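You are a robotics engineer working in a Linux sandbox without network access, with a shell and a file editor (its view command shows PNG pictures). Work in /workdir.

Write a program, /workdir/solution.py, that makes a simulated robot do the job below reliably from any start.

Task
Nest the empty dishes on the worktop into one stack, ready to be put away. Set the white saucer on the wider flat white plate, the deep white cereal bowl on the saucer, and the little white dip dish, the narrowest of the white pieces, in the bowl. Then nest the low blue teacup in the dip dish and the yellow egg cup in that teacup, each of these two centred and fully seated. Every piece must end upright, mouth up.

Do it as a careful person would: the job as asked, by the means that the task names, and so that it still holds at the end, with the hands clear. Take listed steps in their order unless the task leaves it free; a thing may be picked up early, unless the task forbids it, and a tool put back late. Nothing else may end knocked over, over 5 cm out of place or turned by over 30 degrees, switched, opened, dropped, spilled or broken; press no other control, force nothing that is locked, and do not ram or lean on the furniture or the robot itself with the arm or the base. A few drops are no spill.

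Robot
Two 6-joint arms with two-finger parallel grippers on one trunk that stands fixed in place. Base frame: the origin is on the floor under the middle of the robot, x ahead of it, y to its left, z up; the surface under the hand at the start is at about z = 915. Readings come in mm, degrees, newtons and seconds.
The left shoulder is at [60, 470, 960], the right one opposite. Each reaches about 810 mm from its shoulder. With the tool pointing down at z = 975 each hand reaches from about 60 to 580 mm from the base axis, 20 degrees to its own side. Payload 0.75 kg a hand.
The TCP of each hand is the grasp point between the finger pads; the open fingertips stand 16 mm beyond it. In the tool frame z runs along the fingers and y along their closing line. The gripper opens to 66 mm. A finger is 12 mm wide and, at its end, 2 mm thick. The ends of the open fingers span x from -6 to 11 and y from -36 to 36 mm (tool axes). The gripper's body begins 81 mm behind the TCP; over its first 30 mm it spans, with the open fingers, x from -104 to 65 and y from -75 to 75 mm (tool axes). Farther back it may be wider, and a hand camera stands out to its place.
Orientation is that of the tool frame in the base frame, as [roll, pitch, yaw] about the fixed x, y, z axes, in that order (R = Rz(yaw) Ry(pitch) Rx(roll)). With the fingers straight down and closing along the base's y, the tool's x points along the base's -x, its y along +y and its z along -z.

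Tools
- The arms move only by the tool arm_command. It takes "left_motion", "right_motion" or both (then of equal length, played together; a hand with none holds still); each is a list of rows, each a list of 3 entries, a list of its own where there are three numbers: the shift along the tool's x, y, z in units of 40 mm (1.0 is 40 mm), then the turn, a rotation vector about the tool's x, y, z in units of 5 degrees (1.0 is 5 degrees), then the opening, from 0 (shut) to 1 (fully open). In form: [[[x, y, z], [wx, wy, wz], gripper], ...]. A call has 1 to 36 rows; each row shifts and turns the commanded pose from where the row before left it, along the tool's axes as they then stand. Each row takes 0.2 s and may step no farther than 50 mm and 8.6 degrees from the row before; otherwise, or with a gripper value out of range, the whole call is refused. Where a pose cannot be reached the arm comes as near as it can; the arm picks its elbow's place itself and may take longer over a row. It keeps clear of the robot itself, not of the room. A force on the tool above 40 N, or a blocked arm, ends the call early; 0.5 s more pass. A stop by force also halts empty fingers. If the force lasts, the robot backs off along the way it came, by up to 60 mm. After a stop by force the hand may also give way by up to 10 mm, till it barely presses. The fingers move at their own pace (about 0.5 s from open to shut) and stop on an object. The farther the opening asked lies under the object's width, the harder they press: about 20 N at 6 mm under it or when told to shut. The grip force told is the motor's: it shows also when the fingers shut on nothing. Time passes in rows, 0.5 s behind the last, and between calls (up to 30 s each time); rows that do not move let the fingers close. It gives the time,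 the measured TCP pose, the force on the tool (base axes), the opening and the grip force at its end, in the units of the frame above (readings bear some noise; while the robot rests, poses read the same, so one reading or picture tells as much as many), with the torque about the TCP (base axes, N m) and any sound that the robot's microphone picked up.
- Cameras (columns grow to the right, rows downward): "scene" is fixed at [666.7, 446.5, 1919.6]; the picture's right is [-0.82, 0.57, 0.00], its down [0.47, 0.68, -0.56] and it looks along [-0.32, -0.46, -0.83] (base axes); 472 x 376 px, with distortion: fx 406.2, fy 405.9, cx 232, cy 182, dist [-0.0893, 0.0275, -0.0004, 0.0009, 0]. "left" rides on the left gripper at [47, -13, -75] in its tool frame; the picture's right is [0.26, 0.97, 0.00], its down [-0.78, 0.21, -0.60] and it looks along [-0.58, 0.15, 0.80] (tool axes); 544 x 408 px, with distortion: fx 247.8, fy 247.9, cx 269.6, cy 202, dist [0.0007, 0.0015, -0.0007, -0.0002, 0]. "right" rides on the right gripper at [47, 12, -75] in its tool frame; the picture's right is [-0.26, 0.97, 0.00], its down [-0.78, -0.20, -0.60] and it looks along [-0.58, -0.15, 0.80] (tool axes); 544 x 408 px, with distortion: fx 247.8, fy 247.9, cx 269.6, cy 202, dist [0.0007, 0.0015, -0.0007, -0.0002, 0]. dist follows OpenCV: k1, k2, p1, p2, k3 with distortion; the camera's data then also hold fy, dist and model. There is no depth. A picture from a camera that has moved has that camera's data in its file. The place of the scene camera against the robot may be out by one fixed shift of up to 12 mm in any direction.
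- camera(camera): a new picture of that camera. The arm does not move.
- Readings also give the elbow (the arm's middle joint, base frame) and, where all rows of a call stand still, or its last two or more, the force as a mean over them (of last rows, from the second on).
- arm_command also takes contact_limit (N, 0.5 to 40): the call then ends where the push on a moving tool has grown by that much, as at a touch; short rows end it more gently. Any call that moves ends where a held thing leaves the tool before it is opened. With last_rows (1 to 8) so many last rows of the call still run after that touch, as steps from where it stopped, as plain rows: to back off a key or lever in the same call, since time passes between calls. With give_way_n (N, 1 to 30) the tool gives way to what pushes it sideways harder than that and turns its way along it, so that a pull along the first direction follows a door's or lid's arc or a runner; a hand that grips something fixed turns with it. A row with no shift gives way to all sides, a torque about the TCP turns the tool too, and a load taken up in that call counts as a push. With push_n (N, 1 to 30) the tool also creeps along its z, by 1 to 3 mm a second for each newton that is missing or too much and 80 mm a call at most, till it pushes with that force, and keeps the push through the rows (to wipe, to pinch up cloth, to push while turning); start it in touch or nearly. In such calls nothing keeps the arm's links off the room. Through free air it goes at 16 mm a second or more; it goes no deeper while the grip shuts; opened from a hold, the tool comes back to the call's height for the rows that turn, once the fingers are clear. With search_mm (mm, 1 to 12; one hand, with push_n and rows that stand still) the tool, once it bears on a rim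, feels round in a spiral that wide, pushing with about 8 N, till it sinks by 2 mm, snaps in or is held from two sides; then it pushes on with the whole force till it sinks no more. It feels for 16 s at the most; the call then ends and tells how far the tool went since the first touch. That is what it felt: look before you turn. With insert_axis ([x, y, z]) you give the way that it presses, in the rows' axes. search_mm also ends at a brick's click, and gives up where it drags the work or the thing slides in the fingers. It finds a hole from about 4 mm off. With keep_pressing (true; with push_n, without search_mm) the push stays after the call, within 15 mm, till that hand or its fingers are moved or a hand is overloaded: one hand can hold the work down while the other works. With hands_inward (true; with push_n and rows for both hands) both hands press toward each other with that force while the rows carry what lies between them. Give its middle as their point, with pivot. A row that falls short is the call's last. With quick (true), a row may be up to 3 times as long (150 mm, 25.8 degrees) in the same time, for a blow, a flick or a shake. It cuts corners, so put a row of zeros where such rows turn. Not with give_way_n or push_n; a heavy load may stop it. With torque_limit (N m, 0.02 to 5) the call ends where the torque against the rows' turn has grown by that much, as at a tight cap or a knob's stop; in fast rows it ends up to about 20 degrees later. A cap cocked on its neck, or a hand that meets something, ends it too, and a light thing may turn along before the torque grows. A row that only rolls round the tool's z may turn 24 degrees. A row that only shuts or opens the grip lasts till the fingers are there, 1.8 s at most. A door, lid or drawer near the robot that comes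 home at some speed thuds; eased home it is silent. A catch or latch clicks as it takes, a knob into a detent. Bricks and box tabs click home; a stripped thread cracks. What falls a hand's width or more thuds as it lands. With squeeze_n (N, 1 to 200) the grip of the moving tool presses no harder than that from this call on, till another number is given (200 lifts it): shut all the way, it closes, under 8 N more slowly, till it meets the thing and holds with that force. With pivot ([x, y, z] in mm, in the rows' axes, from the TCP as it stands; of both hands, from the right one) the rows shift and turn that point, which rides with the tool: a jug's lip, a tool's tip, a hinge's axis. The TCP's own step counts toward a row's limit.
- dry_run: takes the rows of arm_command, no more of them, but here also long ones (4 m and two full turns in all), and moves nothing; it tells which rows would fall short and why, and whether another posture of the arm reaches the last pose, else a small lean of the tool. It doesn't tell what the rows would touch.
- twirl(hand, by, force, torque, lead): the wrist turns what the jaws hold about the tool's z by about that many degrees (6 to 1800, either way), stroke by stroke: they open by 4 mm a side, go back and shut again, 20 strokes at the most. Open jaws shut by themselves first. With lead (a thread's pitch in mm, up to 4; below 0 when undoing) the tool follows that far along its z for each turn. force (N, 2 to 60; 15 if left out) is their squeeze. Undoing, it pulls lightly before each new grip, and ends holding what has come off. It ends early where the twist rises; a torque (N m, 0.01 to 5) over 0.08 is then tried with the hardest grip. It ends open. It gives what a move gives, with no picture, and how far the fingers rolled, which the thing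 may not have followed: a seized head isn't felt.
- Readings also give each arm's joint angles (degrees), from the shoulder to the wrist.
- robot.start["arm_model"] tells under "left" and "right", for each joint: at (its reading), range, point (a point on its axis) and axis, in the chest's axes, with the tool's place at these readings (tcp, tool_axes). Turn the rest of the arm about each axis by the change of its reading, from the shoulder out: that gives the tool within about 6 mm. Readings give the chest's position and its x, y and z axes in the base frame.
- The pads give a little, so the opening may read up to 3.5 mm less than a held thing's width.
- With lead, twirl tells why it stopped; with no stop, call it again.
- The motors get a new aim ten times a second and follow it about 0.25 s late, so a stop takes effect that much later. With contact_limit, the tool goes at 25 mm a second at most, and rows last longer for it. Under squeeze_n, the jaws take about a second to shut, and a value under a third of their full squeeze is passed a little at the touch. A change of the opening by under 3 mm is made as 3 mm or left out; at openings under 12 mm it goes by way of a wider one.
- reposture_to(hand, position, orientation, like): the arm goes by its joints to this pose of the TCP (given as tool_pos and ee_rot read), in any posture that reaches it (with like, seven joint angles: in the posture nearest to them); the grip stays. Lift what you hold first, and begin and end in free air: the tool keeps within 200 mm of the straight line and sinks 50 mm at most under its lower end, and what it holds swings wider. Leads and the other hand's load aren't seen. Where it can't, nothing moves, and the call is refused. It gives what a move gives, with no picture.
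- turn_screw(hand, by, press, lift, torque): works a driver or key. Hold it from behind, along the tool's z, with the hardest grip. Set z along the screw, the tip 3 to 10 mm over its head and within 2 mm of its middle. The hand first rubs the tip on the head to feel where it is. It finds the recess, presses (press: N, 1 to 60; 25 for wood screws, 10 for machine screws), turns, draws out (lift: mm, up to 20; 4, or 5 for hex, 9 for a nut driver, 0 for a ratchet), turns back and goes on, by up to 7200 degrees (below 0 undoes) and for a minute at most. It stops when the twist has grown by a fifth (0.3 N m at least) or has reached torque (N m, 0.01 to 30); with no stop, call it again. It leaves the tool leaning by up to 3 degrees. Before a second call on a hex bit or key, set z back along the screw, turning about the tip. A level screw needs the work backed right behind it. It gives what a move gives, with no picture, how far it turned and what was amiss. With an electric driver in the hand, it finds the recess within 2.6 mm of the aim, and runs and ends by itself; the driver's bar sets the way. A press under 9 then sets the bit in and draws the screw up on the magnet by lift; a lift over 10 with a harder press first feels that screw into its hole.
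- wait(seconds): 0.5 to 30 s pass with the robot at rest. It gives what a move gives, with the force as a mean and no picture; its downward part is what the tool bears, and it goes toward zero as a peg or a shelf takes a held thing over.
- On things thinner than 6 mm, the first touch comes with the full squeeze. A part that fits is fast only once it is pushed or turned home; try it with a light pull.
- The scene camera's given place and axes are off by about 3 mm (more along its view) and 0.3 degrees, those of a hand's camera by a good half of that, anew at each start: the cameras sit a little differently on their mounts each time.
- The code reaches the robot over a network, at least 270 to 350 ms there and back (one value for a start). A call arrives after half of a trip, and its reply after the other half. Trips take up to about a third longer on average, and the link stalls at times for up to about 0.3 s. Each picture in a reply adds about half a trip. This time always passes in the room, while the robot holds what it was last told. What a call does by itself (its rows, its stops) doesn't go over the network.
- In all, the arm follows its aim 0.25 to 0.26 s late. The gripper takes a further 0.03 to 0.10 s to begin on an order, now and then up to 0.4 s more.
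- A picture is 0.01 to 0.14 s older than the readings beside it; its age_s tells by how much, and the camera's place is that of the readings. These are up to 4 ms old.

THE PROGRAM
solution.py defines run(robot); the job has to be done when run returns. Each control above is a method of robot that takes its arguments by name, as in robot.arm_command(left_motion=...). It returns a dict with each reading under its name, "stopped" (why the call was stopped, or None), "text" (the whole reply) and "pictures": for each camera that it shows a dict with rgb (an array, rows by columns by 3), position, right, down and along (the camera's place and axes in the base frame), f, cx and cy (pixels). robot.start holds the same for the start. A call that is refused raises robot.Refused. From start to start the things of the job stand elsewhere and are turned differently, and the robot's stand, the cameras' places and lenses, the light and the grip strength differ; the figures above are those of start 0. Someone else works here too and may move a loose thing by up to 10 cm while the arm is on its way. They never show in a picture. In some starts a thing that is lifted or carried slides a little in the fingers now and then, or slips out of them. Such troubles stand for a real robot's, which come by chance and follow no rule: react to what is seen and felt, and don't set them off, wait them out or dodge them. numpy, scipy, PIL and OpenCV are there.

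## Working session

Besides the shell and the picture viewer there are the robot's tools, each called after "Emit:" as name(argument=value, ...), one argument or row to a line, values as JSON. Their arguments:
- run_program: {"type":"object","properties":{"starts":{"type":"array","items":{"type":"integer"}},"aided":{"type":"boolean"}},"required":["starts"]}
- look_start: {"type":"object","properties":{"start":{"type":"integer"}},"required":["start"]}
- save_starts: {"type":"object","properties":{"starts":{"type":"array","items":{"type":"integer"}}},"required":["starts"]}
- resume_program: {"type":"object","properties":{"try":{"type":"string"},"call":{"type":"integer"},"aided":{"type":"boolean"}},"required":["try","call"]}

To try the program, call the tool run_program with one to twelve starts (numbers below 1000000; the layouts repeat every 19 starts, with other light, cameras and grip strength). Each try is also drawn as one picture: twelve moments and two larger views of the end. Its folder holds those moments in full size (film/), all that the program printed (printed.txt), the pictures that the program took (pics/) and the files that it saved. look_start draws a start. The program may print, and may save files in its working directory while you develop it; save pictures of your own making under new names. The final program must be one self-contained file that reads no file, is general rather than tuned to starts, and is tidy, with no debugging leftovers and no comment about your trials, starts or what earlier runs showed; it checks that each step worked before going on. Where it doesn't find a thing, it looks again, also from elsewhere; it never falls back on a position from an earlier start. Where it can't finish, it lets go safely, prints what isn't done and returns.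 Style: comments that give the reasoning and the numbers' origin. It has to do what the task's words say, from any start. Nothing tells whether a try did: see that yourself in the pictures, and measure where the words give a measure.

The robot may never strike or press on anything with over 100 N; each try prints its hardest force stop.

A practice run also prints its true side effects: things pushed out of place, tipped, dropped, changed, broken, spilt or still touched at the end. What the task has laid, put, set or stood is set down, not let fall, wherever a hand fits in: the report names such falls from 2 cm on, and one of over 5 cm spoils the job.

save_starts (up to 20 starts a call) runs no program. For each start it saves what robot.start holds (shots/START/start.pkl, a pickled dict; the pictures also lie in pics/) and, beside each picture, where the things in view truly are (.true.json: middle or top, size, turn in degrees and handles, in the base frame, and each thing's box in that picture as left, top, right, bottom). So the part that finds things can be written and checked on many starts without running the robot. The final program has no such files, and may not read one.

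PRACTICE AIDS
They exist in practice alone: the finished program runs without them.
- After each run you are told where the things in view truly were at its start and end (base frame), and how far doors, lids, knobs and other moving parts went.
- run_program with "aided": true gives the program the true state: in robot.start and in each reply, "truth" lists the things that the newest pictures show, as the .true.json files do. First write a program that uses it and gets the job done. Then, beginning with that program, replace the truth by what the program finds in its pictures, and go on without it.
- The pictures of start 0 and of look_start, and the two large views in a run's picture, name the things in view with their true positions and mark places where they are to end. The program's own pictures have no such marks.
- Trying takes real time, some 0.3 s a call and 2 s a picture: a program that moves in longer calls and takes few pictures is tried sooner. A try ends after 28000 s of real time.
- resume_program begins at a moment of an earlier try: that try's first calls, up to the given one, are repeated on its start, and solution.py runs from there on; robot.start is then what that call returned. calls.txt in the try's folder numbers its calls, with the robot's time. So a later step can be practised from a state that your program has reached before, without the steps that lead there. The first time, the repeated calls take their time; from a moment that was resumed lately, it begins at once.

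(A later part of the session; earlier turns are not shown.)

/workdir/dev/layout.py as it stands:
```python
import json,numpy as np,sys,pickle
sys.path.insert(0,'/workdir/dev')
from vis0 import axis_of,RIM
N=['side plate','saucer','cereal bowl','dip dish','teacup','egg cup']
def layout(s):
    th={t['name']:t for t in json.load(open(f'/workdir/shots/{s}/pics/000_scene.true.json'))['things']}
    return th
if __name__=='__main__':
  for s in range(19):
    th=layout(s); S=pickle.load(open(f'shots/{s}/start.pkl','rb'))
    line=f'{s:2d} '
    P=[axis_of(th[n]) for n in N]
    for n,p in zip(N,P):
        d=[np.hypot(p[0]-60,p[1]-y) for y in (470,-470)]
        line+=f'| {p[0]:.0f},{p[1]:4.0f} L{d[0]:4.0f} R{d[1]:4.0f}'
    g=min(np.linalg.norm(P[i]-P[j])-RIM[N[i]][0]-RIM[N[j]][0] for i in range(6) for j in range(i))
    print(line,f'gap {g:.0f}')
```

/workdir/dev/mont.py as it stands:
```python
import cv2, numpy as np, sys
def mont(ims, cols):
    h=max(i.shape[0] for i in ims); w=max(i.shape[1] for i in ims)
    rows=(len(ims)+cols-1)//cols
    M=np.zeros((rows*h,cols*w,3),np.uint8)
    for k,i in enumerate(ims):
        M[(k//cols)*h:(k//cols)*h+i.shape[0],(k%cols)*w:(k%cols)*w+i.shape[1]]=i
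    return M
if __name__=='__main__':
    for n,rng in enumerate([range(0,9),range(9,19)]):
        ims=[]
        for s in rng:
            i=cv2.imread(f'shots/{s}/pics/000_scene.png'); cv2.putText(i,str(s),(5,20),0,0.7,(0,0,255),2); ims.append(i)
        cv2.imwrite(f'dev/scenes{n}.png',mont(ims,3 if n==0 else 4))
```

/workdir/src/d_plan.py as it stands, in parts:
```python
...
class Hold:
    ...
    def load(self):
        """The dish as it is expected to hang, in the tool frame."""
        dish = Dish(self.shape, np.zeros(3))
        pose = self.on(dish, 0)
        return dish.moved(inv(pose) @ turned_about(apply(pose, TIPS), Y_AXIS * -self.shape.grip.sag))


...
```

```bash
cd /workdir; cat src/e_job.py; cat dev/block_dev.py; cat dev/build.sh
```

```text
# ---------------------------------------------------------------- the job

# How far a hand's camera may be from where it is thought to be, against the dishes that it sees.
AFTER_TRAVEL = doubt_of(30, 6, 2.5)
AFTER_STEP = doubt_of(3, 2.5, 1)
UNMOVED = doubt_of(0.5, 0.3, 0.1)
MOST_SETBACKS = 12


def moved_to(dishes, spot):
    return [d.stepped((spot - dishes[0].foot) * FLAT) for d in dishes]


class Job:
    def __init__(self, robot):
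        self.robot = robot
        self.arms = [Arm(robot, side) for side in ("left", "right")]
        self.top = Worktop(self.arms)
        self.move = None           # the move in progress
        self.unsure = []           # the shapes that have to be looked at before anything more is carried
        self.placings = Counter()  # how often each shape has been set on the stack

    # ------------------------------------------------------------ moving

    def travel(self, arm, postures):
        """Take a hand and its load through these postures; an idle arm gets out of the way first."""
        self.park(other for other in self.arms if other is not arm)
        arm.follow(self.top.clear_way(arm, postures))

    def park(self, arms):
        for arm in arms:
            if not arm.load and abs(arm.posture - arm.rest).max() > 8:
                arm.follow(self.top.clear_way(arm, [arm.rest]))

    # ------------------------------------------------------------ finding

    def look(self, arm, dishes, halves, earlier=(), doubt=AFTER_TRAVEL, scale=1.0, least=0.7):
        """Find dishes that stand together in a new hand picture, searching ever wider; None if they are not in it."""
        view = arm.picture(doubt, scale)
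        for half in halves:
            found = locate(view, dishes, half)
            if earlier:
                found = Sighting([*earlier, *found.views], found.dishes).fitted(4)
            if found.sure(least) and self.top.has_room_for(found.as_from(view)):
                return found.shifted(arm.learn(found.views[-1], found.dishes[0].foot))
        return None

    def examine(self, dishes, arms, distance, earlier=(), halves=(40, 140), tries=1):
        """Go and look at dishes where they are thought to be, with the handiest of these arms."""
        tried = [view.eye for view in earlier]
        for _ in range(tries):
            _, posture, arm = min(((*self.top.vantage(a, dishes, distance, tried), a) for a in arms), key=lambda v: v[0])
            if posture is None:
                break
            self.travel(arm, [posture])
            found = self.look(arm, dishes, halves, earlier)
            if found:
                return found
            tried.append(arm.eye)
            distance *= 1.15
        return None

    def scene(self):
        self.park(self.arms)
        return View(self.robot.camera(camera="scene")["pictures"]["scene"])

    def guesses(self, view, dishes):
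        """Where on the whole top the scene camera may show these dishes, likeliest first."""
        dishes = moved_to(dishes, MIDDLE)
        fits = [Sighting([view.shifted(-shift)], dishes).fitted(3)
                for shift in view.search(dishes, HALF_DEPTH, HALF_WIDTH, count=6)]
        fits.sort(key=lambda fit: -sum(d.match * np.sqrt(d.seen) for d in fit.dishes))
        return list(filter(self.top.has_room_for, (fit.as_from(view) for fit in fits)))

    def survey(self):
        """Guess where all the dishes are, to have each looked at before anything is carried among them."""
        view = self.scene()
        # The cups go first: their colour makes them sure, and the dip dish has the teacup's rim.
        for shape in (TEACUP, EGG_CUP, PLATE, BOWL, SAUCER, DIP_DISH):
            dishes = [Dish(shape, MIDDLE)]
            self.top.record([*self.guesses(view, dishes), dishes][0])
        self.unsure = sorted(ORDER, key=lambda shape: -self.top.group(shape)[0].foot[1])

    def glance(self):
        """Check by the scene camera that nobody has shifted a dish, and follow any that has been."""
        view = self.scene()
        for shape in (PLATE, *self.top.loose):
            group = self.top.group(shape, IN_STACK)
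            if group[0].shape is shape:
                here = locate(view, group, 30)
                if here.dishes[-1].seen > 0.5 and not here.sure(0.6):
                    near = locate(view, group, 140)
                    if near.sure() and near.rating > here.rating + 0.25 and self.top.has_room_for(near.as_from(view)):
                        self.top.record(near.as_from(view))
                        self.unsure.append(shape)
        return view

    def search(self, dishes):
        """Find dishes afresh: by the scene camera's guesses, then by going over the top with the hands."""
        for guess in self.guesses(self.scene(), dishes)[:3]:
            found = self.examine(guess, self.arms, 300)
            if found:
                return found
        for spot in sorted(MIDDLE + grid(100, 750, 240) - [40, 0, 0], key=lambda spot: spot[1]):
            found = self.examine(moved_to(dishes, spot), self.arms, 400, halves=(260,))
            if found:
                return found
        raise Lost(f"the {dishes[-1].shape.name} is nowhere to be seen")

    def find(self, shape):
        """Look closely for a dish where it may be, also from other sides; failing that, everywhere."""
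        top, groups = self.top, self.top.whereabouts(shape)
        found = next(filter(None, (self.examine(group, self.arms, 280, tries=2) for group in groups)), None)
        found = found or self.search(next(group for group in groups if group[0].shape is shape))
        if len(found.dishes) > 1:  # one view cannot tell too high from too near
            found = self.examine(found.dishes, self.arms, 230, found.views, tries=3) or found
        if shape is PLATE:
            self.unsure += [dish.shape for dish in top.stack[len(found.dishes):]]
        top.record(found.dishes)
        top.places.append(found.dishes[0])
        if shape.handle:
            top.handle = found.views[-1].handle_bearing(found.dishes[-1])
        if shape is top.next and len(found.dishes) > 1:
            top.stack.append(top.loose.pop(shape))

    # ------------------------------------------------------------ handling

    def pick(self, move):
        """Pinch the dish, guided by the hand's own camera, and lift it."""
        hold, bearing, top = move.hold, move.bearings[0], self.top
        arm, shape = hold.arm, hold.shape
        dish = top.loose[shape]
        self.travel(arm, [arm.joints(hold.facing(dish, bearing, OVERVIEW))])
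        found = self.look(arm, top.group(shape, IN_STACK), (25,))
        if found:
            top.record(found.dishes)
            arm.reach(hold.facing(found.dishes[-1], bearing, STANDOFF), within=4, tries=2)
            found = self.look(arm, top.group(shape, IN_STACK), (6,), doubt=AFTER_STEP, scale=0.6, least=0.55)
        if not found:
            raise Setback(f"the {shape.name} is not where it was")
        top.record(found.dishes)
        dish = found.dishes[-1]
        arm.opening = shape.grip.approach
        arm.reach(hold.on(dish, bearing, 34), within=2)
        arm.reach(hold.on(dish, bearing, 8), within=2, tries=1)
        if arm.reach(hold.on(dish, bearing), within=1.2, tries=4) > 4:
            raise Setback(f"the fingers do not get down on the {shape.name}")
        arm.open_to(0)
        if arm.width < shape.grip.least:
            raise Setback(f"the fingers have missed the {shape.name}")
        arm.load = hold.load
        del top.loose[shape]
        arm.reach(shifted(arm.pose, UP * (move.feet[0, 2] - dish.foot[2])), within=6, tries=2, step=5)

    def poised(self, hold, bearing, seat, height=0):
        """The tool pose that has the load, as it sits in the fingers, this high over its seat."""
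        def levelled(pose, part=np.eye(3)):
            return turned_about(apply(pose, TIPS), part @ swing(hold.arm.load.moved(pose).axis, UP)) @ pose

        pose = hold.on(Dish(hold.shape, seat), bearing)
        outward = about(UP, bearing) @ X_AXIS
        # A dish that hangs is levelled only sideways, since the fingers have no room to lean any further.
        pose = levelled(pose, np.outer(outward, outward)) if hold.shape.grip.sag else levelled(pose)
        # The saucer turns level about the fingertips as it is set down; the others tip down when let go.
        ending = hold.arm.load.moved(levelled(pose) if hold.shape is SAUCER else pose)
        lowest = hold.arm.load.moved(pose).lowest if height else ending.lowest
        return shifted(pose, seat + UP * height - [*ending.foot[:2], lowest])

    def let_go(self, hold, bearing, spot, doubt=ASKEW):
        """Open the fingers and draw them out along the dish's wall, which ends the move."""
        arm, dish = hold.arm, Dish(hold.shape, spot, doubt=doubt)
        arm.load, self.top.loose[hold.shape] = None, dish
        arm.open_to(max(hold.shape.grip.release, arm.opening), 2)
        way_out = (hold.on(dish, bearing, STANDOFF) - hold.on(dish, bearing))[:3, 3]
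        arm.reach(shifted(arm.pose, way_out), within=10, tries=2, step=5)
        arm.opening, self.move = FULL_OPENING, None
        self.unsure.append(hold.shape)

    def stand(self, hold, bearing, spot):
        """Set the load down on a spot by the readings alone, 2 mm low so that it does not fall."""
        hold.arm.reach(self.poised(hold, bearing, spot, 10), within=2, tries=3)
        hold.arm.reach(self.poised(hold, bearing, spot - 2 * UP), within=2, tries=1, step=3)
        self.let_go(hold, bearing, spot)

    def adopt(self, arm, found):
        """Take over the load's tilt as the watching hand saw it; returns by how much the two hands differ."""
        self.top.record(found.dishes[:-1])
        pose, seen = arm.pose, found.dishes[-1]
        load = arm.load.moved(pose)
        load = load.moved(turned_about(apply(pose, TIPS), swing(load.axis, seen.axis)))
        arm.load = load.moved(inv(pose))
        return load.top - seen.top

    def nest(self, hold, bearing):
        """Lower the load into the stack, step by step under the other hand's eye."""
        arm, shape, top = hold.arm, hold.shape, self.top
        watcher, = (other for other in self.arms if other is not arm)
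        load = replace(arm.load.moved(arm.pose), doubt=CARRIED)
        found = self.examine([*top.seated(IN_STACK), load], [watcher], 320, halves=(40,), tries=3)
        if not found:
            raise Setback(f"the {shape.name} does not show over the stack")
        # A second side settles the distance, which one picture gives only by the dish's size.
        dishes = [*found.dishes[:-1], replace(found.dishes[-1], doubt=ASKEW)]
        found = self.examine(dishes, [watcher], 320, found.views, (25,), tries=2)
        if not found:
            raise Setback(f"the {shape.name} does not show from a second side")
        offset, vantage = self.adopt(arm, found), found.views[-1]

        def watch(dishes):
            view = watcher.picture(UNMOVED)
            view.pose, view.pivot = vantage.pose, vantage.pivot
            return locate(view, dishes, 0)

        rim = max(d.top[2] for d in top.stack) - top.seat[2]
        for level in sorted({rim + 8, min(rim + 8, 28), 6}, reverse=True):
            for _ in range(3):
                arm.reach(self.poised(hold, bearing, top.seat + offset, level), within=1.2, tries=3, step=6)
                load = arm.load.moved(arm.pose).stepped(-offset)
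                # Along the line of sight the readings are trusted more than the picture.
                ray = np.r_[unit(load.top - vantage.eye), 0, 0]
                found = watch([*top.seated(IN_STACK), replace(load, doubt=doubt_of(3, 3, 2) - 8.5 * np.outer(ray, ray))])
                if found.sure():
                    offset = self.adopt(arm, found)
                elif level > rim:
                    raise Setback(f"the {shape.name} no longer shows over the stack")
                if length((self.poised(hold, bearing, top.seat + offset, level) - arm.pose)[:2, 3]) < 1.8:
                    break
        arm.reach(self.poised(hold, bearing, top.seat + offset), within=2, tries=1 + (shape is SAUCER), step=3)
        self.placings[shape] += 1
        self.let_go(hold, bearing, top.seat)

    def carry(self, shape, aside=False):
        """Take a loose dish to the stack, or else to a bare spot on the way there."""
        top, view = self.top, self.glance()
        if self.unsure:
            return
        move = None if aside else top.plan(top.loose[shape])
        move = self.move = move or top.relay(top.loose[shape], view)
        if not move:
            raise Lost(f"no arm can bring the {shape.name} to the stack")
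        self.pick(move)
        self.glance()
        if PLATE in self.unsure:
            raise Setback("the stack has been shifted")
        self.travel(move.hold.arm, move.postures)
        if move.spot is None:
            self.nest(move.hold, move.bearings[-1])
        else:
            self.stand(move.hold, move.bearings[-1], move.spot)

    def abandon(self, move):
        """End a move that has gone wrong: put the dish back if it is still held, and draw the hand out."""
        hold, top = move.hold, self.top
        arm, shape = hold.arm, hold.shape
        arm.send()
        self.unsure.append(PLATE)
        foot = (arm.load.moved(arm.pose) if arm.load else top.loose[shape]).foot
        passed = length((move.feet - foot) * FLAT).argmin()
        if arm.load and arm.width >= shape.grip.least:
            arm.reach(shifted(arm.pose, UP * max(move.feet[passed, 2] - foot[2], 0)), within=8, tries=2, step=5)
            self.travel(arm, move.postures[passed::-1])
            self.stand(hold, move.bearings[0], move.origin)
        else:
            self.let_go(hold, move.bearings[passed], np.r_[foot[:2], min(foot[2], top.seat[2])], FALLEN)

    def step(self):
        """Do what comes next: clear up what is open, take up again what does not sit, add the next dish.

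        Returns False when all is done.
        """
        top = self.top
        # A dish gets more leeway once others stand in it, or when it has been set down twice.
        faulty = [i for i in range(1, len(top.stack))
                  if top.fault(i) > (1 if i == len(top.stack) - 1 and self.placings[ORDER[i]] < 2 else 1.7)]
        if self.move:
            self.abandon(self.move)
        elif self.unsure:
            shape = self.unsure[0]
            if shape is PLATE or shape in top.loose:
                self.find(shape)
            self.unsure = [other for other in self.unsure if other is not shape]
        elif faulty:
            print(f"The {ORDER[faulty[0]].name} does not sit well.")
            if self.placings[ORDER[faulty[0]]] > 3:
                raise Lost(f"the {ORDER[faulty[0]].name} will not sit")
            dish = top.stack.pop()
            top.loose[dish.shape] = dish
            self.carry(dish.shape, aside=faulty[0] < len(top.stack))
        elif top.next:
            self.carry(top.next)
        else:
            self.park(self.arms)
            return False
        return True

    def work(self):
        for _ in range(MOST_SETBACKS):
            try:
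                if not self.top.stack:
                    self.survey()
                while self.step():
                    pass
                return
            except Setback as setback:
                print("Trying again:", setback)
        raise Lost("too much has gone wrong")

    def give_up(self):
        """Put back what is held and take the hands away, as far as the arms will go."""
        for _ in range(3):
            with suppress(Setback, self.robot.Refused):
                if self.move:
                    self.abandon(self.move)
                self.park(self.arms)
                return


def run(robot):
    job = Job(robot)
    try:
        job.work()
        print("All six dishes are nested.")
    except (Lost, robot.Refused) as reason:
        job.give_up()
        print(f"Not finished: {reason}.  Not in the stack:", ", ".join(s.name for s in ORDER[len(job.top.stack):]) or "none")


# ======== development only
import pickle,sys,time,traceback
NAME={'plate':'side plate','bowl':'cereal bowl'}
np.set_printoptions(precision=1,suppress=True,linewidth=200)
def true_mid(t,sh):
    c=np.array(t['centre'],float)
    if t['name']=='teacup':
        a=np.radians(t['yaw']); c[:2]-=13*np.array([np.cos(a),np.sin(a)])
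    return c
def box_mid(d): return d.middle
class Spy:
    def __init__(s,robot): s.r=robot; s.Refused=robot.Refused; s.start=robot.start; s.truth={}; s.n=0; s.log=[]; s.last=robot.start; s.take(robot.start); s.f=open('trace.txt','w')
    def take(s,rep):
        for t in rep.get('truth',[]) or []: s.truth[t['name']]=t
    def p(s,*a): print(*a,file=s.f,flush=True)
    def __getattr__(s,name):
        def call(**k):
            rep=getattr(s.r,name)(**k); s.n+=1; s.take(rep)
            if 'left_tool_pos' in rep: s.last=rep
            odd=[l for l in rep.get('text','').split('\n') if not l.startswith(('left_','right_','chest','clock','left joints','right joints','truth')) and 'pics/' not in l and l.strip()]
            if odd and name!='camera': s.p('   !!',s.n,' | '.join(odd)[:200],rep.get('left_grip_width'),rep.get('right_grip_width'))
            return rep
        return call
    def t(s,sh): return s.truth.get(NAME.get(sh.name,sh.name))
    def ts(s,sh):
        t=s.t(sh); return f"{true_mid(t,sh)}t{t.get('tilt')}" if t else '?'
def pack(d): return dict(name=d.shape.name,foot=d.foot,axis=d.axis,doubt=d.doubt,match=d.match,seen=d.seen)
def packv(v): return dict(n=v.picture.get('n'),pose=v.pose,pivot=v.pivot,doubt=v.doubt,scale=v.scale)
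SPY=[]; PICS={}; JL=[]
def show(found,tag,given=None,half=None):
    R=SPY[0]; view=found.views[-1]; D=found.dishes; d=D[-1]
    im=view.picture['rgb'][:,:,::-1].copy()
    for x in D:
        for u in (view.project(view.edges(x,D,6*view.scale)[0])+.5)/view.scale-.5: cv2.circle(im,tuple(np.rint(u).astype(int).tolist()),1,(0,0,255) if x is d else (0,160,0),-1)
    cv2.imwrite(f'fit{R.n:03d}_{d.shape.name[:3]}.jpg',im)
    R.log.append(dict(n=R.n,tag=tag,views=[packv(v) for v in found.views],found=[pack(x) for x in D],truth=dict(R.truth),half=half,given=given and (packv(given[0]),[pack(x) for x in given[1]])))
    s=f"  {R.n} {tag} {d.shape.name[:3]} "+' '.join(f'{x.match:.2f}/{x.seen:.1f}' for x in D)+f" t{d.tilt:.1f}"
    if len(D)==1:
        off=(given[0].eye-view.eye)*FLAT if given else 0
        s+=f" est{(box_mid(d)+off)[:2]} true{R.ts(d.shape)}"
    else:
        rel=box_mid(d)-box_mid(D[-2]); s+=f" rel{rel}"
        if R.t(d.shape) and R.t(D[-2].shape): s+=f" err{rel-true_mid(R.t(d.shape),d.shape)+true_mid(R.t(D[-2].shape),D[-2].shape)} T{R.t(d.shape).get('tilt')}"
    R.p(s)
_locate=locate
def locate(view,dishes,half):
    found=_locate(view,dishes,half); f=sys._getframe(1)
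    if f.f_code.co_name=='glance':
        d=found.as_from(view)[-1]; R=SPY[0]; view.picture['n']=R.n; PICS[R.n]=view.picture
        R.log.append(dict(n=R.n,tag='glance',views=[packv(v) for v in found.views],found=[pack(x) for x in found.dishes],truth=dict(R.truth),half=half,given=(packv(view),[pack(x) for x in dishes])))
        if half>100 or not found.sure(0.6): R.p(f'  {R.n} glance{half} {d.shape.name[:3]} {found.rating:.2f} {d.match:.2f}/{d.seen:.1f} est{d.foot[:2]} true{R.ts(d.shape)}')
        return found
    show(found,f.f_code.co_name[:5] if f.f_code.co_name!='look' else f.f_back.f_code.co_name[:4],(view,dishes),half); return found
_fitted=Sighting.fitted
def fitted(self,widest=5):
    found=_fitted(self,widest)
    if len(self.views)>1: show(found,'BOTH')
    return found
Sighting.fitted=fitted
_picture=Arm.picture
def picture(self,*a,**k):
    v=_picture(self,*a,**k); v.picture['n']=SPY[0].n; PICS[SPY[0].n]=v.picture; return v
Arm.picture=picture
def state(job):
    R=SPY[0]; return ' '.join(f'{sh.name[:3]}{R.ts(sh)}' for sh in ORDER[max(len(job.top.stack)-2,0):len(job.top.stack)+1])
JOB=[]
_open=Arm.open_to
def open_to(self,opening,steps=1):
    R=SPY[0]
    if opening: R.p('  ',R.n,'seat w',self.width,state(JOB[0]))
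    _open(self,opening,steps); R.p('  ',R.n,'open' if opening else 'shut','w',self.width,state(JOB[0]) if opening else R.ts(JOB[0].move.hold.shape))
Arm.open_to=open_to
_let_go=Job.let_go
def let_go(self,*a): _let_go(self,*a); SPY[0].p('  ',SPY[0].n,'out',state(self))
Job.let_go=let_go
_pick=Job.pick
def pick(self,m):
    SPY[0].p('PLAN',SPY[0].n,m.hold.shape.name,m.hold.arm.side,'pitch',m.hold.pitch,'side',m.hold.side,'bearings',m.bearings[0],m.bearings[-1],'cost %.1f'%m.cost,m.spot,'handle',self.top.handle)
    _pick(self,m); SPY[0].p('  ',SPY[0].n,'lifted w',m.hold.arm.width,SPY[0].ts(m.hold.shape))
Job.pick=pick
_step=Job.step
def step(self):
    if not self.unsure and not self.move: SPY[0].p('STACK',' '.join(f'{self.top.fault(i):.2f}' for i in range(1,len(self.top.stack))),'|',' '.join(SPY[0].ts(d.shape) for d in self.top.stack))
    return _step(self)
Job.step=step
_follow=Arm.follow
def follow(self,postures):
    q0=self.posture; p0=self.play.copy()
    _follow(self,postures)
    JL.append(dict(n=self.robot.n,side=self.side,cmd=self.command,q=self.joints(self.reading),goal=postures[-1]-self.offsets,q0=q0-self.offsets,play0=p0,play=self.play.copy(),load=self.load.shape.name if self.load else None,rows=len(postures),dp=(self.tool(postures[-1])-self.pose)[:3,3],F=self.robot.last.get(self.side+'_ft_force'),offsets=self.offsets,fn=sys._getframe(1).f_code.co_name))
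Arm.follow=follow
_init=Job.__init__
def init(self,robot): _init(self,robot); JOB.append(self)
Job.__init__=init
_run=run
def run(robot):
    R=Spy(robot); SPY.append(R); t0=time.time()
    import builtins
    globals()['print']=lambda *a,**k:(builtins.print(*a,**k), None if 'file' in k else builtins.print('##',R.n,*a,file=R.f,flush=True))
    try: _run(R)
    except Exception as e:
        R.p(traceback.format_exc()[-900:]); builtins.print('ENDED',repr(e))
    finally:
        R.p('calls',R.n,'real',round(time.time()-t0),'cpu',round(time.process_time()))
        for p in PICS.values(): p['rgb']=cv2.imencode('.png',p['rgb'])[1]
        pickle.dump((R.log,PICS),open('log.pkl','wb')); pickle.dump(JL,open('joints.pkl','wb'))
#!/bin/bash
# build.sh [devblock...]
cd /workdir
cat src/a_model.py src/b_vision.py src/c_arm.py src/d_plan.py src/e_job.py "$@" > solution.py
python3 -m py_compile solution.py && wc -l solution.py
```

```bash
cd /workdir; ls -la runs/016_start45 | head -20; du -sh runs/* | sort -h | tail -5; df -h . | tail -1; grep -n "does not sit" runs/016_start45/trace.txt | head -5; wc -l runs/016_start*/trace.txt
```

```text
total 81500
drwxr-xr-x  4 agent agent   69632 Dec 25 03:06 .
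drwxr-xr-x 43 agent agent    4096 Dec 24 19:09 ..
-rw-r--r--  1 agent agent  168208 Jan  1  1970 calls.txt
drwxr-xr-x  2 agent agent    4096 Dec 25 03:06 film
-rw-r--r--  1 agent agent  877766 Jan  1  1970 film.png
-rw-r--r--  1 agent agent   54995 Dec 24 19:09 fit009_sau.jpg
-rw-r--r--  1 agent agent   54628 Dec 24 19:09 fit011_tea.jpg
-rw-r--r--  1 agent agent   44586 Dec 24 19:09 fit014_pla.jpg
-rw-r--r--  1 agent agent   44002 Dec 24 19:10 fit016_egg.jpg
-rw-r--r--  1 agent agent   50035 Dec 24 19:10 fit018_bow.jpg
-rw-r--r--  1 agent agent   43461 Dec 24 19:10 fit020_dip.jpg
-rw-r--r--  1 agent agent   58565 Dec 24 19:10 fit024_sau.jpg
-rw-r--r--  1 agent agent   58362 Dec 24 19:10 fit026_sau.jpg
-rw-r--r--  1 agent agent   51236 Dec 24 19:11 fit038_sau.jpg
-rw-r--r--  1 agent agent   48532 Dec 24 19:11 fit040_sau.jpg
-rw-r--r--  1 agent agent   48817 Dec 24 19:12 fit044_sau.jpg
-rw-r--r--  1 agent agent   49591 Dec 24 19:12 fit047_sau.jpg
-rw-r--r--  1 agent agent   53310 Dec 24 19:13 fit055_sau.jpg
-rw-r--r--  1 agent agent   61108 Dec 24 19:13 fit058_sau.jpg
61M	runs/016_start48
65M	runs/016_start47
69M	runs/016_start42
89M	runs/016_start43
958M	runs/016_start45
/dev/vda        252G  3.5G   78G   5% /
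25:## 58 The saucer does not sit well.
248:## 339 The teacup does not sit well.
    144 runs/016_start38/trace.txt
    146 runs/016_start39/trace.txt
    131 runs/016_start40/trace.txt
    101 runs/016_start41/trace.txt
    175 runs/016_start42/trace.txt
    216 runs/016_start43/trace.txt
    140 runs/016_start44/trace.txt
  15225 runs/016_start45/trace.txt
    158 runs/016_start46/trace.txt
    182 runs/016_start47/trace.txt
    165 runs/016_start48/trace.txt
     79 runs/016_start56/trace.txt
  16862 total
```

```bash
cd /workdir; cat runs/016_start44/trace.txt | cut -c1-190
```

```text
  9 exam tea 1.04/1.0 t0.0 est[493.9 265.2] true[502. 276. 946.]t0
  11 exam sau 1.07/1.0 t0.0 est[345.8 241.6] true[338. 231. 925.]t0
  13 exam pla 1.08/0.9 t0.0 est[418.3   0.4] true[407.  -8. 925.]t0
  17 exam egg 0.92/1.0 t0.0 est[692. -81.] true[685. -81. 946.]t0
  19 exam dip 1.12/1.0 t0.0 est[ 543.6 -311.5] true[ 541. -315.  930.]t0
  21 exam bow 1.11/1.0 t0.0 est[ 381.  -318.8] true[ 377. -322.  949.]t0
STACK  | [407.  -8. 925.]t0
PLAN 23 saucer left pitch 0 side 1 bearings 120 110 cost 2.1 None handle 355
  25 pick sau 1.00/0.7 t0.0 est[352.1 233.9] true[338. 231. 925.]t0
  27 pick sau 1.02/0.6 t0.0 est[350.6 232.5] true[338. 231. 925.]t0
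   33 shut w 3.7 [339. 229. 927.]t4
   34 lifted w 2.0 [ 335.  232. 1025.]t20
  39 exam sau 1.09/0.8 0.92/0.9 t19.5 rel[-3.   0.  56.2] err[ 2.   3.  -4.8] T20
  41 exam sau 1.06/0.9 0.89/0.9 t21.3 rel[-1.6 -0.9 58.6] err[ 3.4  2.1 -2.4] T20
  41 BOTH sau 1.07/0.9 0.90/0.9 t21.3 rel[-2.7 -1.4 59.3] err[ 2.3  1.6 -1.7] T20
  43 watch sau 0.97/0.9 0.93/0.9 t21.0 rel[-1.7  6.8 39.3] err[ 2.3  1.8 -2.7] T20
  45 watch sau 0.89/0.9 0.91/0.9 t20.7 rel[-2.7  4.5 23.9] err[ 1.3  1.5 -2.1] T20
   47 seat w 4.1 pla[407.  -8. 925.]t0 sau[407.  -8. 933.]t3
   49 open w 14.6 pla[407.  -7. 927.]t3 sau[408.  -6. 934.]t3
   50 out pla[407.  -4. 925.]t0 sau[407.  -3. 931.]t0
  53 exam sau 0.92/0.9 1.08/0.9 t1.0 rel[ 1.3 -0.4  4.2] err[ 1.3 -1.4 -1.8] T0
  56 exam sau 0.95/0.8 1.09/0.8 t0.7 rel[0.2 0.8 8. ] err[ 0.2 -0.2  2. ] T0
  56 BOTH sau 0.90/0.8 1.06/0.9 t0.5 rel[0.3 1.1 7.3] err[0.3 0.1 1.3] T0
STACK 0.33 | [407.  -4. 925.]t0 [407.  -3. 931.]t0
PLAN 58 bowl right pitch 0 side -1 bearings 240 250 cost 0.5 None handle 355
  60 pick bow 1.08/0.7 t0.0 est[ 386.  -330.7] true[ 377. -322.  949.]t0
  62 pick bow 1.06/0.5 t0.0 est[ 384.  -326.8] true[ 377. -322.  949.]t0
   66 shut w 10.2 [ 378. -322.  949.]t1
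   67 lifted w 10.2 [ 377. -322.  987.]t1
  71 exam bow 0.96/1.0 1.07/1.0 1.11/0.9 t1.8 rel[ 6.   4.8 71. ] err[-1.  -0.2 -2. ] T1
  73 exam bow 0.96/1.0 1.05/1.0 1.08/0.9 t0.5 rel[ 4.2  5.6 72.2] err[-2.8  0.6  0.2] T1
  73 BOTH bow 0.95/1.0 1.06/1.0 1.08/0.9 t0.7 rel[ 4.6  5.5 72.3] err[-2.4  0.5  0.3] T1
  76 watch bow 0.95/1.0 1.03/1.0 1.16/0.9 t0.3 rel[-0.  -0.5 51.1] err[-1.   0.5  0.1] T0
  79 watch bow 0.92/1.0 1.09/1.0 1.17/0.9 t0.2 rel[ 0.4  0.3 36.7] err[-2.6  0.3  1.7] T1
   80 seat w 10.2 pla[407.  -4. 925.]t0 sau[407.  -3. 931.]t0 bow[411.  -3. 962.]t0
   82 open w 32.3 pla[407.  -4. 925.]t0 sau[407.  -3. 931.]t0 bow[411.  -2. 961.]t0
   83 out pla[407.  -4. 925.]t0 sau[407.  -3. 931.]t0 bow[411.  -2. 961.]t0
  86 exam bow 0.95/0.9 1.13/1.0 1.15/0.9 t1.8 rel[ 3.   1.3 30.6] err[-1.   0.3  0.6] T0
  89 exam bow 1.03/0.9 1.14/0.9 1.09/0.8 t0.6 rel[ 2.8  1.8 28.7] err[-1.2  0.8 -1.3] T0
  89 BOTH bow 0.99/0.9 1.12/0.9 1.10/0.8 t0.3 rel[ 2.8  1.4 28.9] err[-1.2  0.4 -1.1] T0
STACK 0.12 0.43 | [407.  -4. 925.]t0 [407.  -3. 931.]t0 [411.  -2. 961.]t0
PLAN 91 dip dish right pitch -24 side -1 bearings 240 290 cost 1.5 None handle 355
  93 pick dip 0.96/1.0 t0.0 est[ 539.8 -324.6] true[ 541. -315.  930.]t0
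  95 pick dip 0.96/0.9 t0.0 est[ 539.8 -317.6] true[ 541. -315.  930.]t0
   99 shut w 7.1 [ 539. -314.  932.]t4
   100 lifted w 3.1 [ 541. -316.  957.]t10
  105 exam dip 0.95/1.0 1.11/1.0 1.18/1.0 0.94/0.9 t14.4 rel[12.3 -2.7 82.3] err[-1.7 -0.7  2.3] T10
  107 exam dip 0.91/1.0 1.10/1.0 1.11/1.0 0.90/0.9 t13.0 rel[13.6 -0.4 82.6] err[-0.4  1.6  2.6] T11
  107 BOTH dip 0.93/1.0 1.11/1.0 1.14/1.0 0.89/0.9 t13.7 rel[13.5 -2.9 81.3] err[-0.5 -0.9  1.3] T11
  111 watch dip 0.92/1.0 1.11/1.0 1.17/1.0 0.91/0.9 t12.5 rel[-0.   5.2 70. ] err[-0.   0.2  1. ] T10
  115 watch dip 0.90/1.0 1.11/1.0 1.11/0.9 0.96/0.9 t11.6 rel[-1.7 -0.5 20.6] err[ 0.3 -2.5 -1.4] T10
  119 watch dip 0.90/1.0 1.11/1.0 1.14/0.9 1.01/0.9 t11.4 rel[-1.6  3.1 20.4] err[ 0.4 -1.9 -0.6] T11
  123 watch dip 0.89/1.0 1.11/1.0 1.13/0.8 1.05/0.8 t11.0 rel[-0.4  0.6  0. ] err[ 0.6 -3.4 -2. ] T10
  127 watch dip 0.88/1.0 1.11/1.0 1.13/0.8 1.04/0.8 t11.3 rel[-1.3  2.1 -2.2] err[ 0.7 -2.9 -1.2] T11
   128 seat w 3.1 sau[407.  -3. 931.]t0 bow[411.  -2. 961.]t0 dip[410.   3. 957.]t10
   130 open w 18.4 sau[407.  -3. 931.]t0 bow[411.  -1. 961.]t0 dip[409.   5. 951.]t1
   131 out sau[407.  -3. 931.]t0 bow[411.  -1. 961.]t0 dip[409.   5. 951.]t1
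  134 exam dip 0.97/0.9 1.09/1.0 1.23/0.9 1.20/0.8 t0.2 rel[ -0.9   5.1 -11.3] err[ 1.1 -0.9 -1.3] T1
  137 exam dip 1.02/0.8 1.13/1.0 1.09/0.8 1.06/0.9 t1.0 rel[ -0.2   4.2 -12.7] err[ 1.8 -1.8 -2.7] T1
  137 BOTH dip 1.00/0.9 1.11/1.0 1.14/0.9 1.09/0.9 t0.6 rel[ -0.9   5.3 -11.3] err[ 1.1 -0.7 -1.3] T1
STACK 0.09 0.48 0.77 | [407.  -4. 925.]t0 [407.  -3. 931.]t0 [411.  -1. 961.]t0 [409.   5. 951.]t1
PLAN 139 teacup left pitch -36 side 1 bearings 100 60 cost 1.6 None handle 355
  141 pick tea 0.92/0.9 t0.0 est[515.4 273.5] true[502. 276. 946.]t0
  143 pick tea 1.01/0.8 t0.0 est[509.7 276.6] true[502. 276. 946.]t0
   147 shut w 3.7 [504.  276.1 948. ]t5
   148 lifted w 3.7 [503.  274.1 973. ]t5
  153 exam tea 0.93/1.0 1.11/1.0 1.17/0.9 1.04/1.0 0.95/0.9 t6.6 rel[  6.9  -1.1 106.5] err[ 1.4  3.3 -3.5] T5
  155 exam tea 0.90/0.7 1.12/0.4 0.99/0.8 1.02/1.0 0.66/0.7 t6.0 rel[  4.5  -1.1 107.9] err[-2.   4.3 -2.1] T6
  155 BOTH tea 0.90/0.9 1.10/0.7 1.09/0.9 1.04/1.0 0.80/0.8 t6.3 rel[  4.6  -3.2 109. ] err[-1.8  2.2 -1. ] T6
  159 watch tea 0.85/0.7 1.12/0.3 0.97/0.8 0.87/0.8 0.74/0.7 t0.3 rel[ 0.5 -4.7 83.9] err[ 0.  -3.4  1.9] T2
  162 watch tea 0.89/0.7 1.10/0.4 0.97/0.8 0.84/0.8 0.74/0.6 t0.6 rel[ 0.3 -1.4 84.7] err[-0.2 -5.1  2.7] T1
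  164 watch tea 0.85/0.7 1.04/0.4 0.94/0.7 0.72/0.3 0.91/0.4 t0.2 rel[ 0.7  1.  52.5] err[ 0.3 -4.7  2.5] T1
  167 watch tea 0.82/0.6 1.09/0.4 0.97/0.6 0.09/0.0 0.87/0.2 t0.3 rel[ 0.4 -0.5 29.3] err[ 0.9 -5.2  3.3] T1
   168 seat w 3.7 bow[411.  -1. 961.]t0 dip[411.   5. 952.]t4 tea[409.5   8.6 977. ]t1
   170 open w 23.5 bow[412.   1. 961.]t0 dip[411.   6. 950.]t0 tea[407.5   9.6 976. ]t3
   171 out bow[412.   1. 961.]t0 dip[411.   6. 950.]t0 tea[407.5   9.6 976. ]t3
  174 exam tea 0.91/1.0 1.13/1.0 1.09/0.9 1.23/0.7 1.05/0.8 t1.5 rel[-4.6  4.9 23.8] err[-1.1  1.2 -2.2] T3
  177 exam tea 1.00/0.9 1.12/0.7 1.11/0.6 1.21/0.2 0.99/0.6 t1.6 rel[-6.1  6.9 25.4] err[-2.6  3.3 -0.6] T3
  177 BOTH tea 0.96/1.0 1.13/0.8 1.10/0.7 1.16/0.3 1.00/0.7 t1.7 rel[-5.5  6.1 25.3] err[-1.9  2.5 -0.7] T3
STACK 0.10 0.76 0.57 1.62 | [407.  -4. 925.]t0 [407.  -3. 931.]t0 [412.   1. 961.]t0 [411.   6. 950.]t0 [407.5   9.6 976. ]t3
## 177 The teacup does not sit well.
  179 glance30 dip 0.79 0.50/0.5 est[411.1   9.1] true[411.   6. 950.]t0
  179 glance140 dip 0.78 0.49/0.5 est[409.6  12.6] true[411.   6. 950.]t0
PLAN 179 teacup left pitch -36 side 1 bearings 50 50 cost 1.5 None handle 325
  181 pick tea 0.89/0.2 1.12/0.2 1.01/0.7 0.57/0.4 1.03/0.9 t1.7 rel[-5.5  6.6 25. ] err[-2.  3. -1.] T3
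  183 pick tea 0.84/0.2 1.11/0.2 0.99/0.5 0.00/0.0 0.95/0.8 t1.6 rel[-5.6  6.7 24.9] err[-2.1  3.1 -1.1] T3
   190 shut w 3.7 [405.9  11.2 977. ]t6
   192 lifted w 3.7 [ 408.9   11.2 1056. ]t6
  196 exam tea 0.94/1.0 1.10/1.0 1.14/0.9 0.98/1.0 0.90/0.9 t5.9 rel[  6.1  -3.9 110.3] err[-0.9  0.7 -3.7] T6
  198 exam tea 0.87/0.7 1.12/0.4 1.01/0.8 0.96/1.0 0.82/0.8 t7.5 rel[  5.7  -5.4 111.8] err[-2.3 -0.8 -2.2] T6
  198 BOTH tea 0.92/0.8 1.08/0.7 1.10/0.9 1.01/1.0 0.84/0.9 t7.2 rel[  5.5  -5.4 111.7] err[-2.6 -0.7 -2.3] T6
  200 watch tea 0.84/0.7 1.12/0.4 0.98/0.7 0.83/0.8 0.76/0.8 t0.7 rel[ 1.3 -4.5 84.1] err[-0.7 -4.9  1.1] T1
  203 watch tea 0.78/0.7 1.04/0.4 0.95/0.7 0.77/0.8 0.75/0.7 t0.2 rel[-0.   0.6 84.8] err[-1.  -5.8  0.8] T1
  207 watch tea 0.80/0.7 1.13/0.3 0.96/0.6 0.49/0.5 0.93/0.4 t0.3 rel[ 1.6 -0.4 52.7] err[-0.4 -4.8  0.7] T1
  209 watch tea 0.83/0.7 1.14/0.3 1.00/0.6 0.00/0.0 1.03/0.3 t0.3 rel[-0.1  0.3 29.7] err[ 0.9 -5.   2.7] T1
   210 seat w 3.4 bow[412.   3. 961.]t0 dip[411.   6. 951.]t3 tea[409.9  10.2 977. ]t2
   212 open w 23.5 bow[412.   3. 961.]t0 dip[411.   6. 950.]t0 tea[406.9  10.2 976. ]t3
   213 out bow[412.   3. 961.]t0 dip[411.   7. 950.]t0 tea[406.9  10.2 976. ]t3
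  216 exam tea 0.90/1.0 1.13/1.0 1.12/0.9 1.21/0.6 1.04/0.8 t1.7 rel[-4.   3.8 22.6] err[ 0.1  0.6 -3.4] T3
  219 exam tea 0.98/0.9 1.12/0.8 1.07/0.7 0.97/0.2 1.12/0.7 t4.4 rel[-5.   1.7 23.8] err[-0.9 -1.5 -2.2] T3
  219 BOTH tea 0.93/0.9 1.12/0.9 1.09/0.8 1.09/0.3 0.95/0.8 t4.4 rel[-5.5  0.1 23.9] err[-1.4 -3.1 -2.1] T3
STACK 0.10 0.93 0.54 1.10 | [407.  -4. 925.]t0 [408.  -3. 931.]t0 [412.   3. 961.]t0 [411.   7. 950.]t0 [406.9  10.2 976. ]t3
  221 glance30 tea 0.70 0.39/0.5 est[404.   13.5] true[406.9  10.2 976. ]t3
  221 glance140 tea 0.67 0.35/0.5 est[402.3  17.4] true[406.9  10.2 976. ]t3
PLAN 221 egg cup right pitch -68 side -1 bearings 290 260 cost 9.6 [ 320. -345.  915.] handle 325
  224 pick egg 0.73/0.9 t0.0 est[687.8 -79.8] true[685. -81. 946.]t0
  226 pick egg 0.79/1.0 t0.0 est[691.4 -74.1] true[685. -81. 946.]t0
   231 shut w 44.2 [685. -80. 946.]t0
   232 lifted w 44.2 [686. -81. 973.]t1
  233 glance30 tea 0.57 0.41/0.9 est[405.6  12.4] true[406.9  10.2 976. ]t3
  233 glance140 tea 0.56 0.40/0.9 est[403.   17.8] true[406.9  10.2 976. ]t3
   239 seat w 41.8 dip[411.   7. 950.]t0 tea[406.9  10.2 976. ]t3 egg[ 308. -355.  946.]t0
   241 open w 55.8 dip[411.   7. 950.]t0 tea[406.9  10.2 976. ]t3 egg[ 308. -355.  946.]t0
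   242 out dip[411.   7. 950.]t0 tea[406.9  10.2 976. ]t3 egg[ 308. -355.  946.]t0
  244 exam egg 1.00/1.0 t0.0 est[ 321.1 -346.6] true[ 308. -355.  946.]t0
STACK 0.10 0.93 0.54 1.10 | [407.  -4. 925.]t0 [408.  -3. 931.]t0 [412.   3. 961.]t0 [411.   7. 950.]t0 [406.9  10.2 976. ]t3
  246 glance30 tea 0.72 0.41/0.6 est[404.1  13.5] true[406.9  10.2 976. ]t3
  246 glance140 tea 0.71 0.38/0.6 est[402.4  17.2] true[406.9  10.2 976. ]t3
PLAN 246 egg cup right pitch -36 side 1 bearings 120 140 cost 1.4 None handle 325
  248 pick egg 0.88/0.9 t0.0 est[ 318.8 -351.4] true[ 308. -355.  946.]t0
  250 pick egg 1.01/0.9 t0.0 est[ 315.2 -351.4] true[ 308. -355.  946.]t0
   254 shut w 45.9 [ 307. -355.  946.]t0
   255 lifted w 45.9 [ 305. -356.  973.]t1
  256 glance30 tea 0.69 0.38/0.5 est[404.2  13.2] true[406.9  10.2 976. ]t3
  256 glance140 tea 0.66 0.38/0.6 est[402.4  16.9] true[406.9  10.2 976. ]t3
  260 exam egg 0.88/1.0 1.05/1.0 1.11/1.0 0.10/0.1 0.92/0.8 1.12/0.6 t3.8 rel[  0.3 -21.2  87.8] err[ 5.2 -7.  -4.2] T1
  262 exam egg 0.94/1.0 1.09/1.0 1.00/0.9 0.00/0.0 1.13/0.7 0.82/0.6 t5.2 rel[  4.8 -16.4  88.2] err[ 9.7 -2.3 -3.8] T1
  262 BOTH egg 0.91/1.0 1.07/1.0 1.04/0.9 0.10/0.1 1.00/0.8 0.69/0.6 t7.0 rel[ -1.1 -16.   91.5] err[ 3.8 -1.9 -0.5] T1
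  266 watch egg 0.98/1.0 1.12/1.0 1.04/0.9 0.00/0.0 1.16/0.7 0.90/0.4 t0.6 rel[ 0.7 -0.6 71.9] err[ 3.6 -1.5 -0.1] T7
  269 watch egg 0.96/1.0 1.09/1.0 1.07/0.7 0.00/0.0 1.24/0.4 0.48/0.2 t0.4 rel[ 2.   1.1 33.9] err[ 5.9 -1.7 -0.1] T6
  272 watch egg 0.94/1.0 1.07/1.0 1.06/0.5 0.00/0.0 0.55/0.1 0.00/0.0 t0.0 rel[-0.6 -0.3 12.3] err[ 3.3 -2.1  0.3] T6
   273 seat w 45.9 dip[411.   7. 950.]t0 tea[406.9  10.2 976. ]t3 egg[405.  11. 985.]t6
   275 open w 55.8 dip[411.   7. 950.]t0 tea[406.9  10.2 976. ]t3 egg[407.  10. 982.]t3
   276 out dip[411.   7. 950.]t0 tea[406.9  10.2 976. ]t3 egg[407.  10. 982.]t3
  279 exam egg 0.98/1.0 1.14/1.0 1.09/1.0 0.37/0.6 0.98/0.7 0.95/0.7 t2.7 rel[-0.4 -1.   6.1] err[-0.5 -0.8  0.1] T3
  282 exam egg 1.00/1.0 1.14/0.9 1.11/0.7 1.25/0.2 0.89/0.5 1.15/0.7 t4.6 rel[-0.5 -1.9  6.6] err[-0.7 -1.7  0.6] T3
  282 BOTH egg 0.98/1.0 1.13/0.9 1.09/0.8 1.15/0.2 0.89/0.6 0.90/0.7 t5.0 rel[-1.9 -3.2  8.2] err[-2.  -3.   2.2] T3
STACK 0.18 1.05 0.21 1.52 0.84 | [407.  -4. 925.]t0 [408.  -3. 931.]t0 [412.   3. 961.]t0 [411.   7. 950.]t0 [406.9  10.2 976. ]t3 [407.  10. 982.]t3
## 283 All six dishes are nested.
calls 283 real 1349 cpu 58
```

```bash
cd /workdir; rm -rf runs/016_start45/pics; ls runs/016_start45 | grep fit | awk -F'[t_]' '{ if ($2+0>400) print $0}' | (cd runs/016_start45; xargs rm -f); du -sh runs/016_start45; sed -n 240,262p runs/016_start45/trace.txt | cut -c1-170; cat dev/load.py; cat > dev/tcup.py <<'E'
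import pickle,glob,numpy as np
np.set_printoptions(precision=1,suppress=True,linewidth=200)
for s in (38,39,40,41,42,43,44,46,47,48,56):
    log,P=pickle.load(open(f'/workdir/runs/016_start{s}/log.pkl','rb'))
    last=None
    for e in log:
        t=e['truth']
        if 'teacup' in t and 'dip dish' in t and 'cereal bowl' in t:
            c,d,b=(np.array(t[k]['centre'],float) for k in ('teacup','dip dish','cereal bowl'))
            if np.hypot(*(c-b)[:2])<40 and c[2]<980 and e['tag']=='BOTH':
                a=np.radians(t['teacup']['yaw']); u=np.array([np.cos(a),np.sin(a)]); v=np.array([-u[1],u[0]])
                key=(tuple(c),tuple(d))
                if key!=last:
                    print(s,e['n'],'cup-dip',np.array([(c-d)[:2]@u-13,(c-d)[:2]@v]),'dip-bowl',np.array([(d-b)[:2]@u,(d-b)[:2]@v]),'z',c[2],d[2],b[2],'tilt',t['teacup'].get('tilt'),t['dip dish'].get('tilt'),t['cereal bowl'].get('tilt'), t['teacup']['size'])
                last=key
print(t['teacup'])
E
python3 dev/tcup.py
```

```text
9.3M	runs/016_start45
   !! 334 stops so far: 1, the hardest at 40 N 66.1 66.1
  335 exam tea 0.91/0.9 1.16/0.8 1.03/0.9 1.15/0.4 0.97/0.8 t0.4 rel[-2.8  6.3 24. ] err[-0.7  1.4 -3. ] T2
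   !! 336 stops so far: 1, the hardest at 40 N 66.1 66.1
  337 exam tea 0.91/0.9 1.16/0.3 1.01/0.6 0.69/0.4 0.94/0.7 t1.6 rel[-2.7  5.  24. ] err[-0.6  0.1 -3. ] T2
  337 BOTH tea 0.92/0.9 1.15/0.5 1.02/0.7 0.84/0.4 0.98/0.7 t2.0 rel[-2.3  4.5 24.1] err[-0.2 -0.4 -2.9] T2
   !! 338 stops so far: 1, the hardest at 40 N 66.1 66.1
  339 exam egg 1.05/1.0 t0.0 est[ 731.5 -187.9] true[ 672. -185.  946.]t0
STACK 0.13 0.59 0.89 1.02 | [410. -83. 925.]t0 [409. -83. 931.]t0 [413. -85. 961.]t0 [418. -86. 950.]t0 [415.9 -81.1 977. ]t2
## 339 The teacup does not sit well.
   !! 340 stops so far: 1, the hardest at 40 N 66.1 66.1
  341 glance30 dip 0.51 0.32/0.9 est[441.4 -76.2] true[418. -86. 950.]t0
  341 glance140 dip 0.85 0.61/1.0 est[418.2 -94.3] true[418. -86. 950.]t0
  341 glance30 egg 0.15 0.15/1.0 est[ 698.9 -207.1] true[ 672. -185.  946.]t0
  341 glance140 egg 0.95 0.95/1.0 est[ 676.7 -197.3] true[ 672. -185.  946.]t0
   !! 342 stops so far: 1, the hardest at 40 N 66.1 66.1
  343 exam egg 1.06/1.0 t0.0 est[ 745.2 -192.5] true[ 672. -185.  946.]t0
STACK 0.13 0.59 0.89 | [410. -83. 925.]t0 [409. -83. 931.]t0 [413. -85. 961.]t0 [418. -86. 950.]t0
   !! 344 stops so far: 1, the hardest at 40 N 66.1 66.1
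  345 glance30 dip 0.52 0.44/1.0 est[ 449.4 -101.4] true[418. -86. 950.]t0
  345 glance140 dip 0.86 0.64/1.0 est[418.3 -94.2] true[418. -86. 950.]t0
  345 glance30 egg 0.05 0.05/1.0 est[ 752.6 -180.2] true[ 672. -185.  946.]t0
  345 glance140 egg 0.96 0.96/1.0 est[ 676.6 -197.5] true[ 672. -185.  946.]t0
   !! 346 stops so far: 1, the hardest at 40 N 66.1 66.1
import sys,pickle,time; sys.path.insert(0,'/workdir/dev')
exec(''.join(open(f'/workdir/src/{n}.py').read() for n in ('a_model','b_vision','c_arm','d_plan','e_job')))
from layout import layout,N,axis_of
from mont import mont
np.set_printoptions(precision=1,suppress=True,linewidth=200)
class R: pass
def start(s):
    r=R(); r.start=pickle.load(open(f'/workdir/shots/{s}/start.pkl','rb')); return r
38 183 cup-dip [-5.4 -0. ] dip-bowl [ 1. -5.] z 976.0 950.0 961.0 tilt 4 0 0 [112.0, 86.0, 62.0]
39 208 cup-dip [-4.5 -0.7] dip-bowl [-3. -4.] z 977.0 950.0 961.0 tilt 4 0 0 [112.0, 86.0, 62.0]
40 177 cup-dip [-5.7  0.6] dip-bowl [ 2.7 -4.3] z 976.0 950.0 961.0 tilt 3 0 0 [112.0, 86.0, 62.0]
42 196 cup-dip [-4.5 -0.2] dip-bowl [ 3.3 -2.4] z 976.0 950.0 961.0 tilt 4 0 0 [112.0, 86.0, 62.0]
42 241 cup-dip [-5.  -0.1] dip-bowl [ 4.  -1.1] z 977.0 950.0 961.0 tilt 3 0 0 [112.0, 86.0, 62.0]
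43 202 cup-dip [-5.2  2.1] dip-bowl [-1.5  3.7] z 977.0 950.0 961.0 tilt 4 0 0 [112.0, 86.0, 62.0]
43 267 cup-dip [-4.5 -1.6] dip-bowl [-3.1  1.9] z 976.0 950.0 961.0 tilt 4 0 0 [112.0, 86.0, 62.0]
43 334 cup-dip [-4.8 -2.1] dip-bowl [-2.2 -0.2] z 976.0 950.0 961.0 tilt 4 0 0 [112.0, 86.0, 62.0]
44 177 cup-dip [-5.   0.9] dip-bowl [-3.7  3.5] z 976.0 950.0 961.0 tilt 3 0 0 [112.0, 86.0, 62.0]
44 219 cup-dip [-5.2 -0.1] dip-bowl [-3.3  2.5] z 976.0 950.0 961.0 tilt 3 0 0 [112.0, 86.0, 62.0]
46 258 cup-dip [-4.   1.4] dip-bowl [-3.7  2.1] z 977.0 950.0 961.0 tilt 4 0 0 [112.0, 86.0, 62.0]
47 303 cup-dip [-4.6 -1.3] dip-bowl [-1.2  0.8] z 977.0 950.0 961.0 tilt 4 0 0 [112.0, 86.0, 62.0]
48 170 cup-dip [-6.   1.1] dip-bowl [ 2.4 -1.8] z 976.0 950.0 961.0 tilt 3 0 0 [112.0, 86.0, 62.0]
48 210 cup-dip [-5.2  0.2] dip-bowl [ 3.6 -0.3] z 976.0 950.0 961.0 tilt 4 0 0 [112.0, 86.0, 62.0]
48 251 cup-dip [-6.   0.9] dip-bowl [ 0.2 -1.4] z 976.0 950.0 961.0 tilt 3 0 0 [112.0, 86.0, 62.0]
{'name': 'teacup', 'centre': [521.0, 648.0, 946.0], 'size': [112.0, 86.0, 62.0], 'yaw': 36.0, 'tilt': 0, 'foot_top_z': [915.0, 977.0], 'handles': [[563.0, 678.0, 955.0]]}
```

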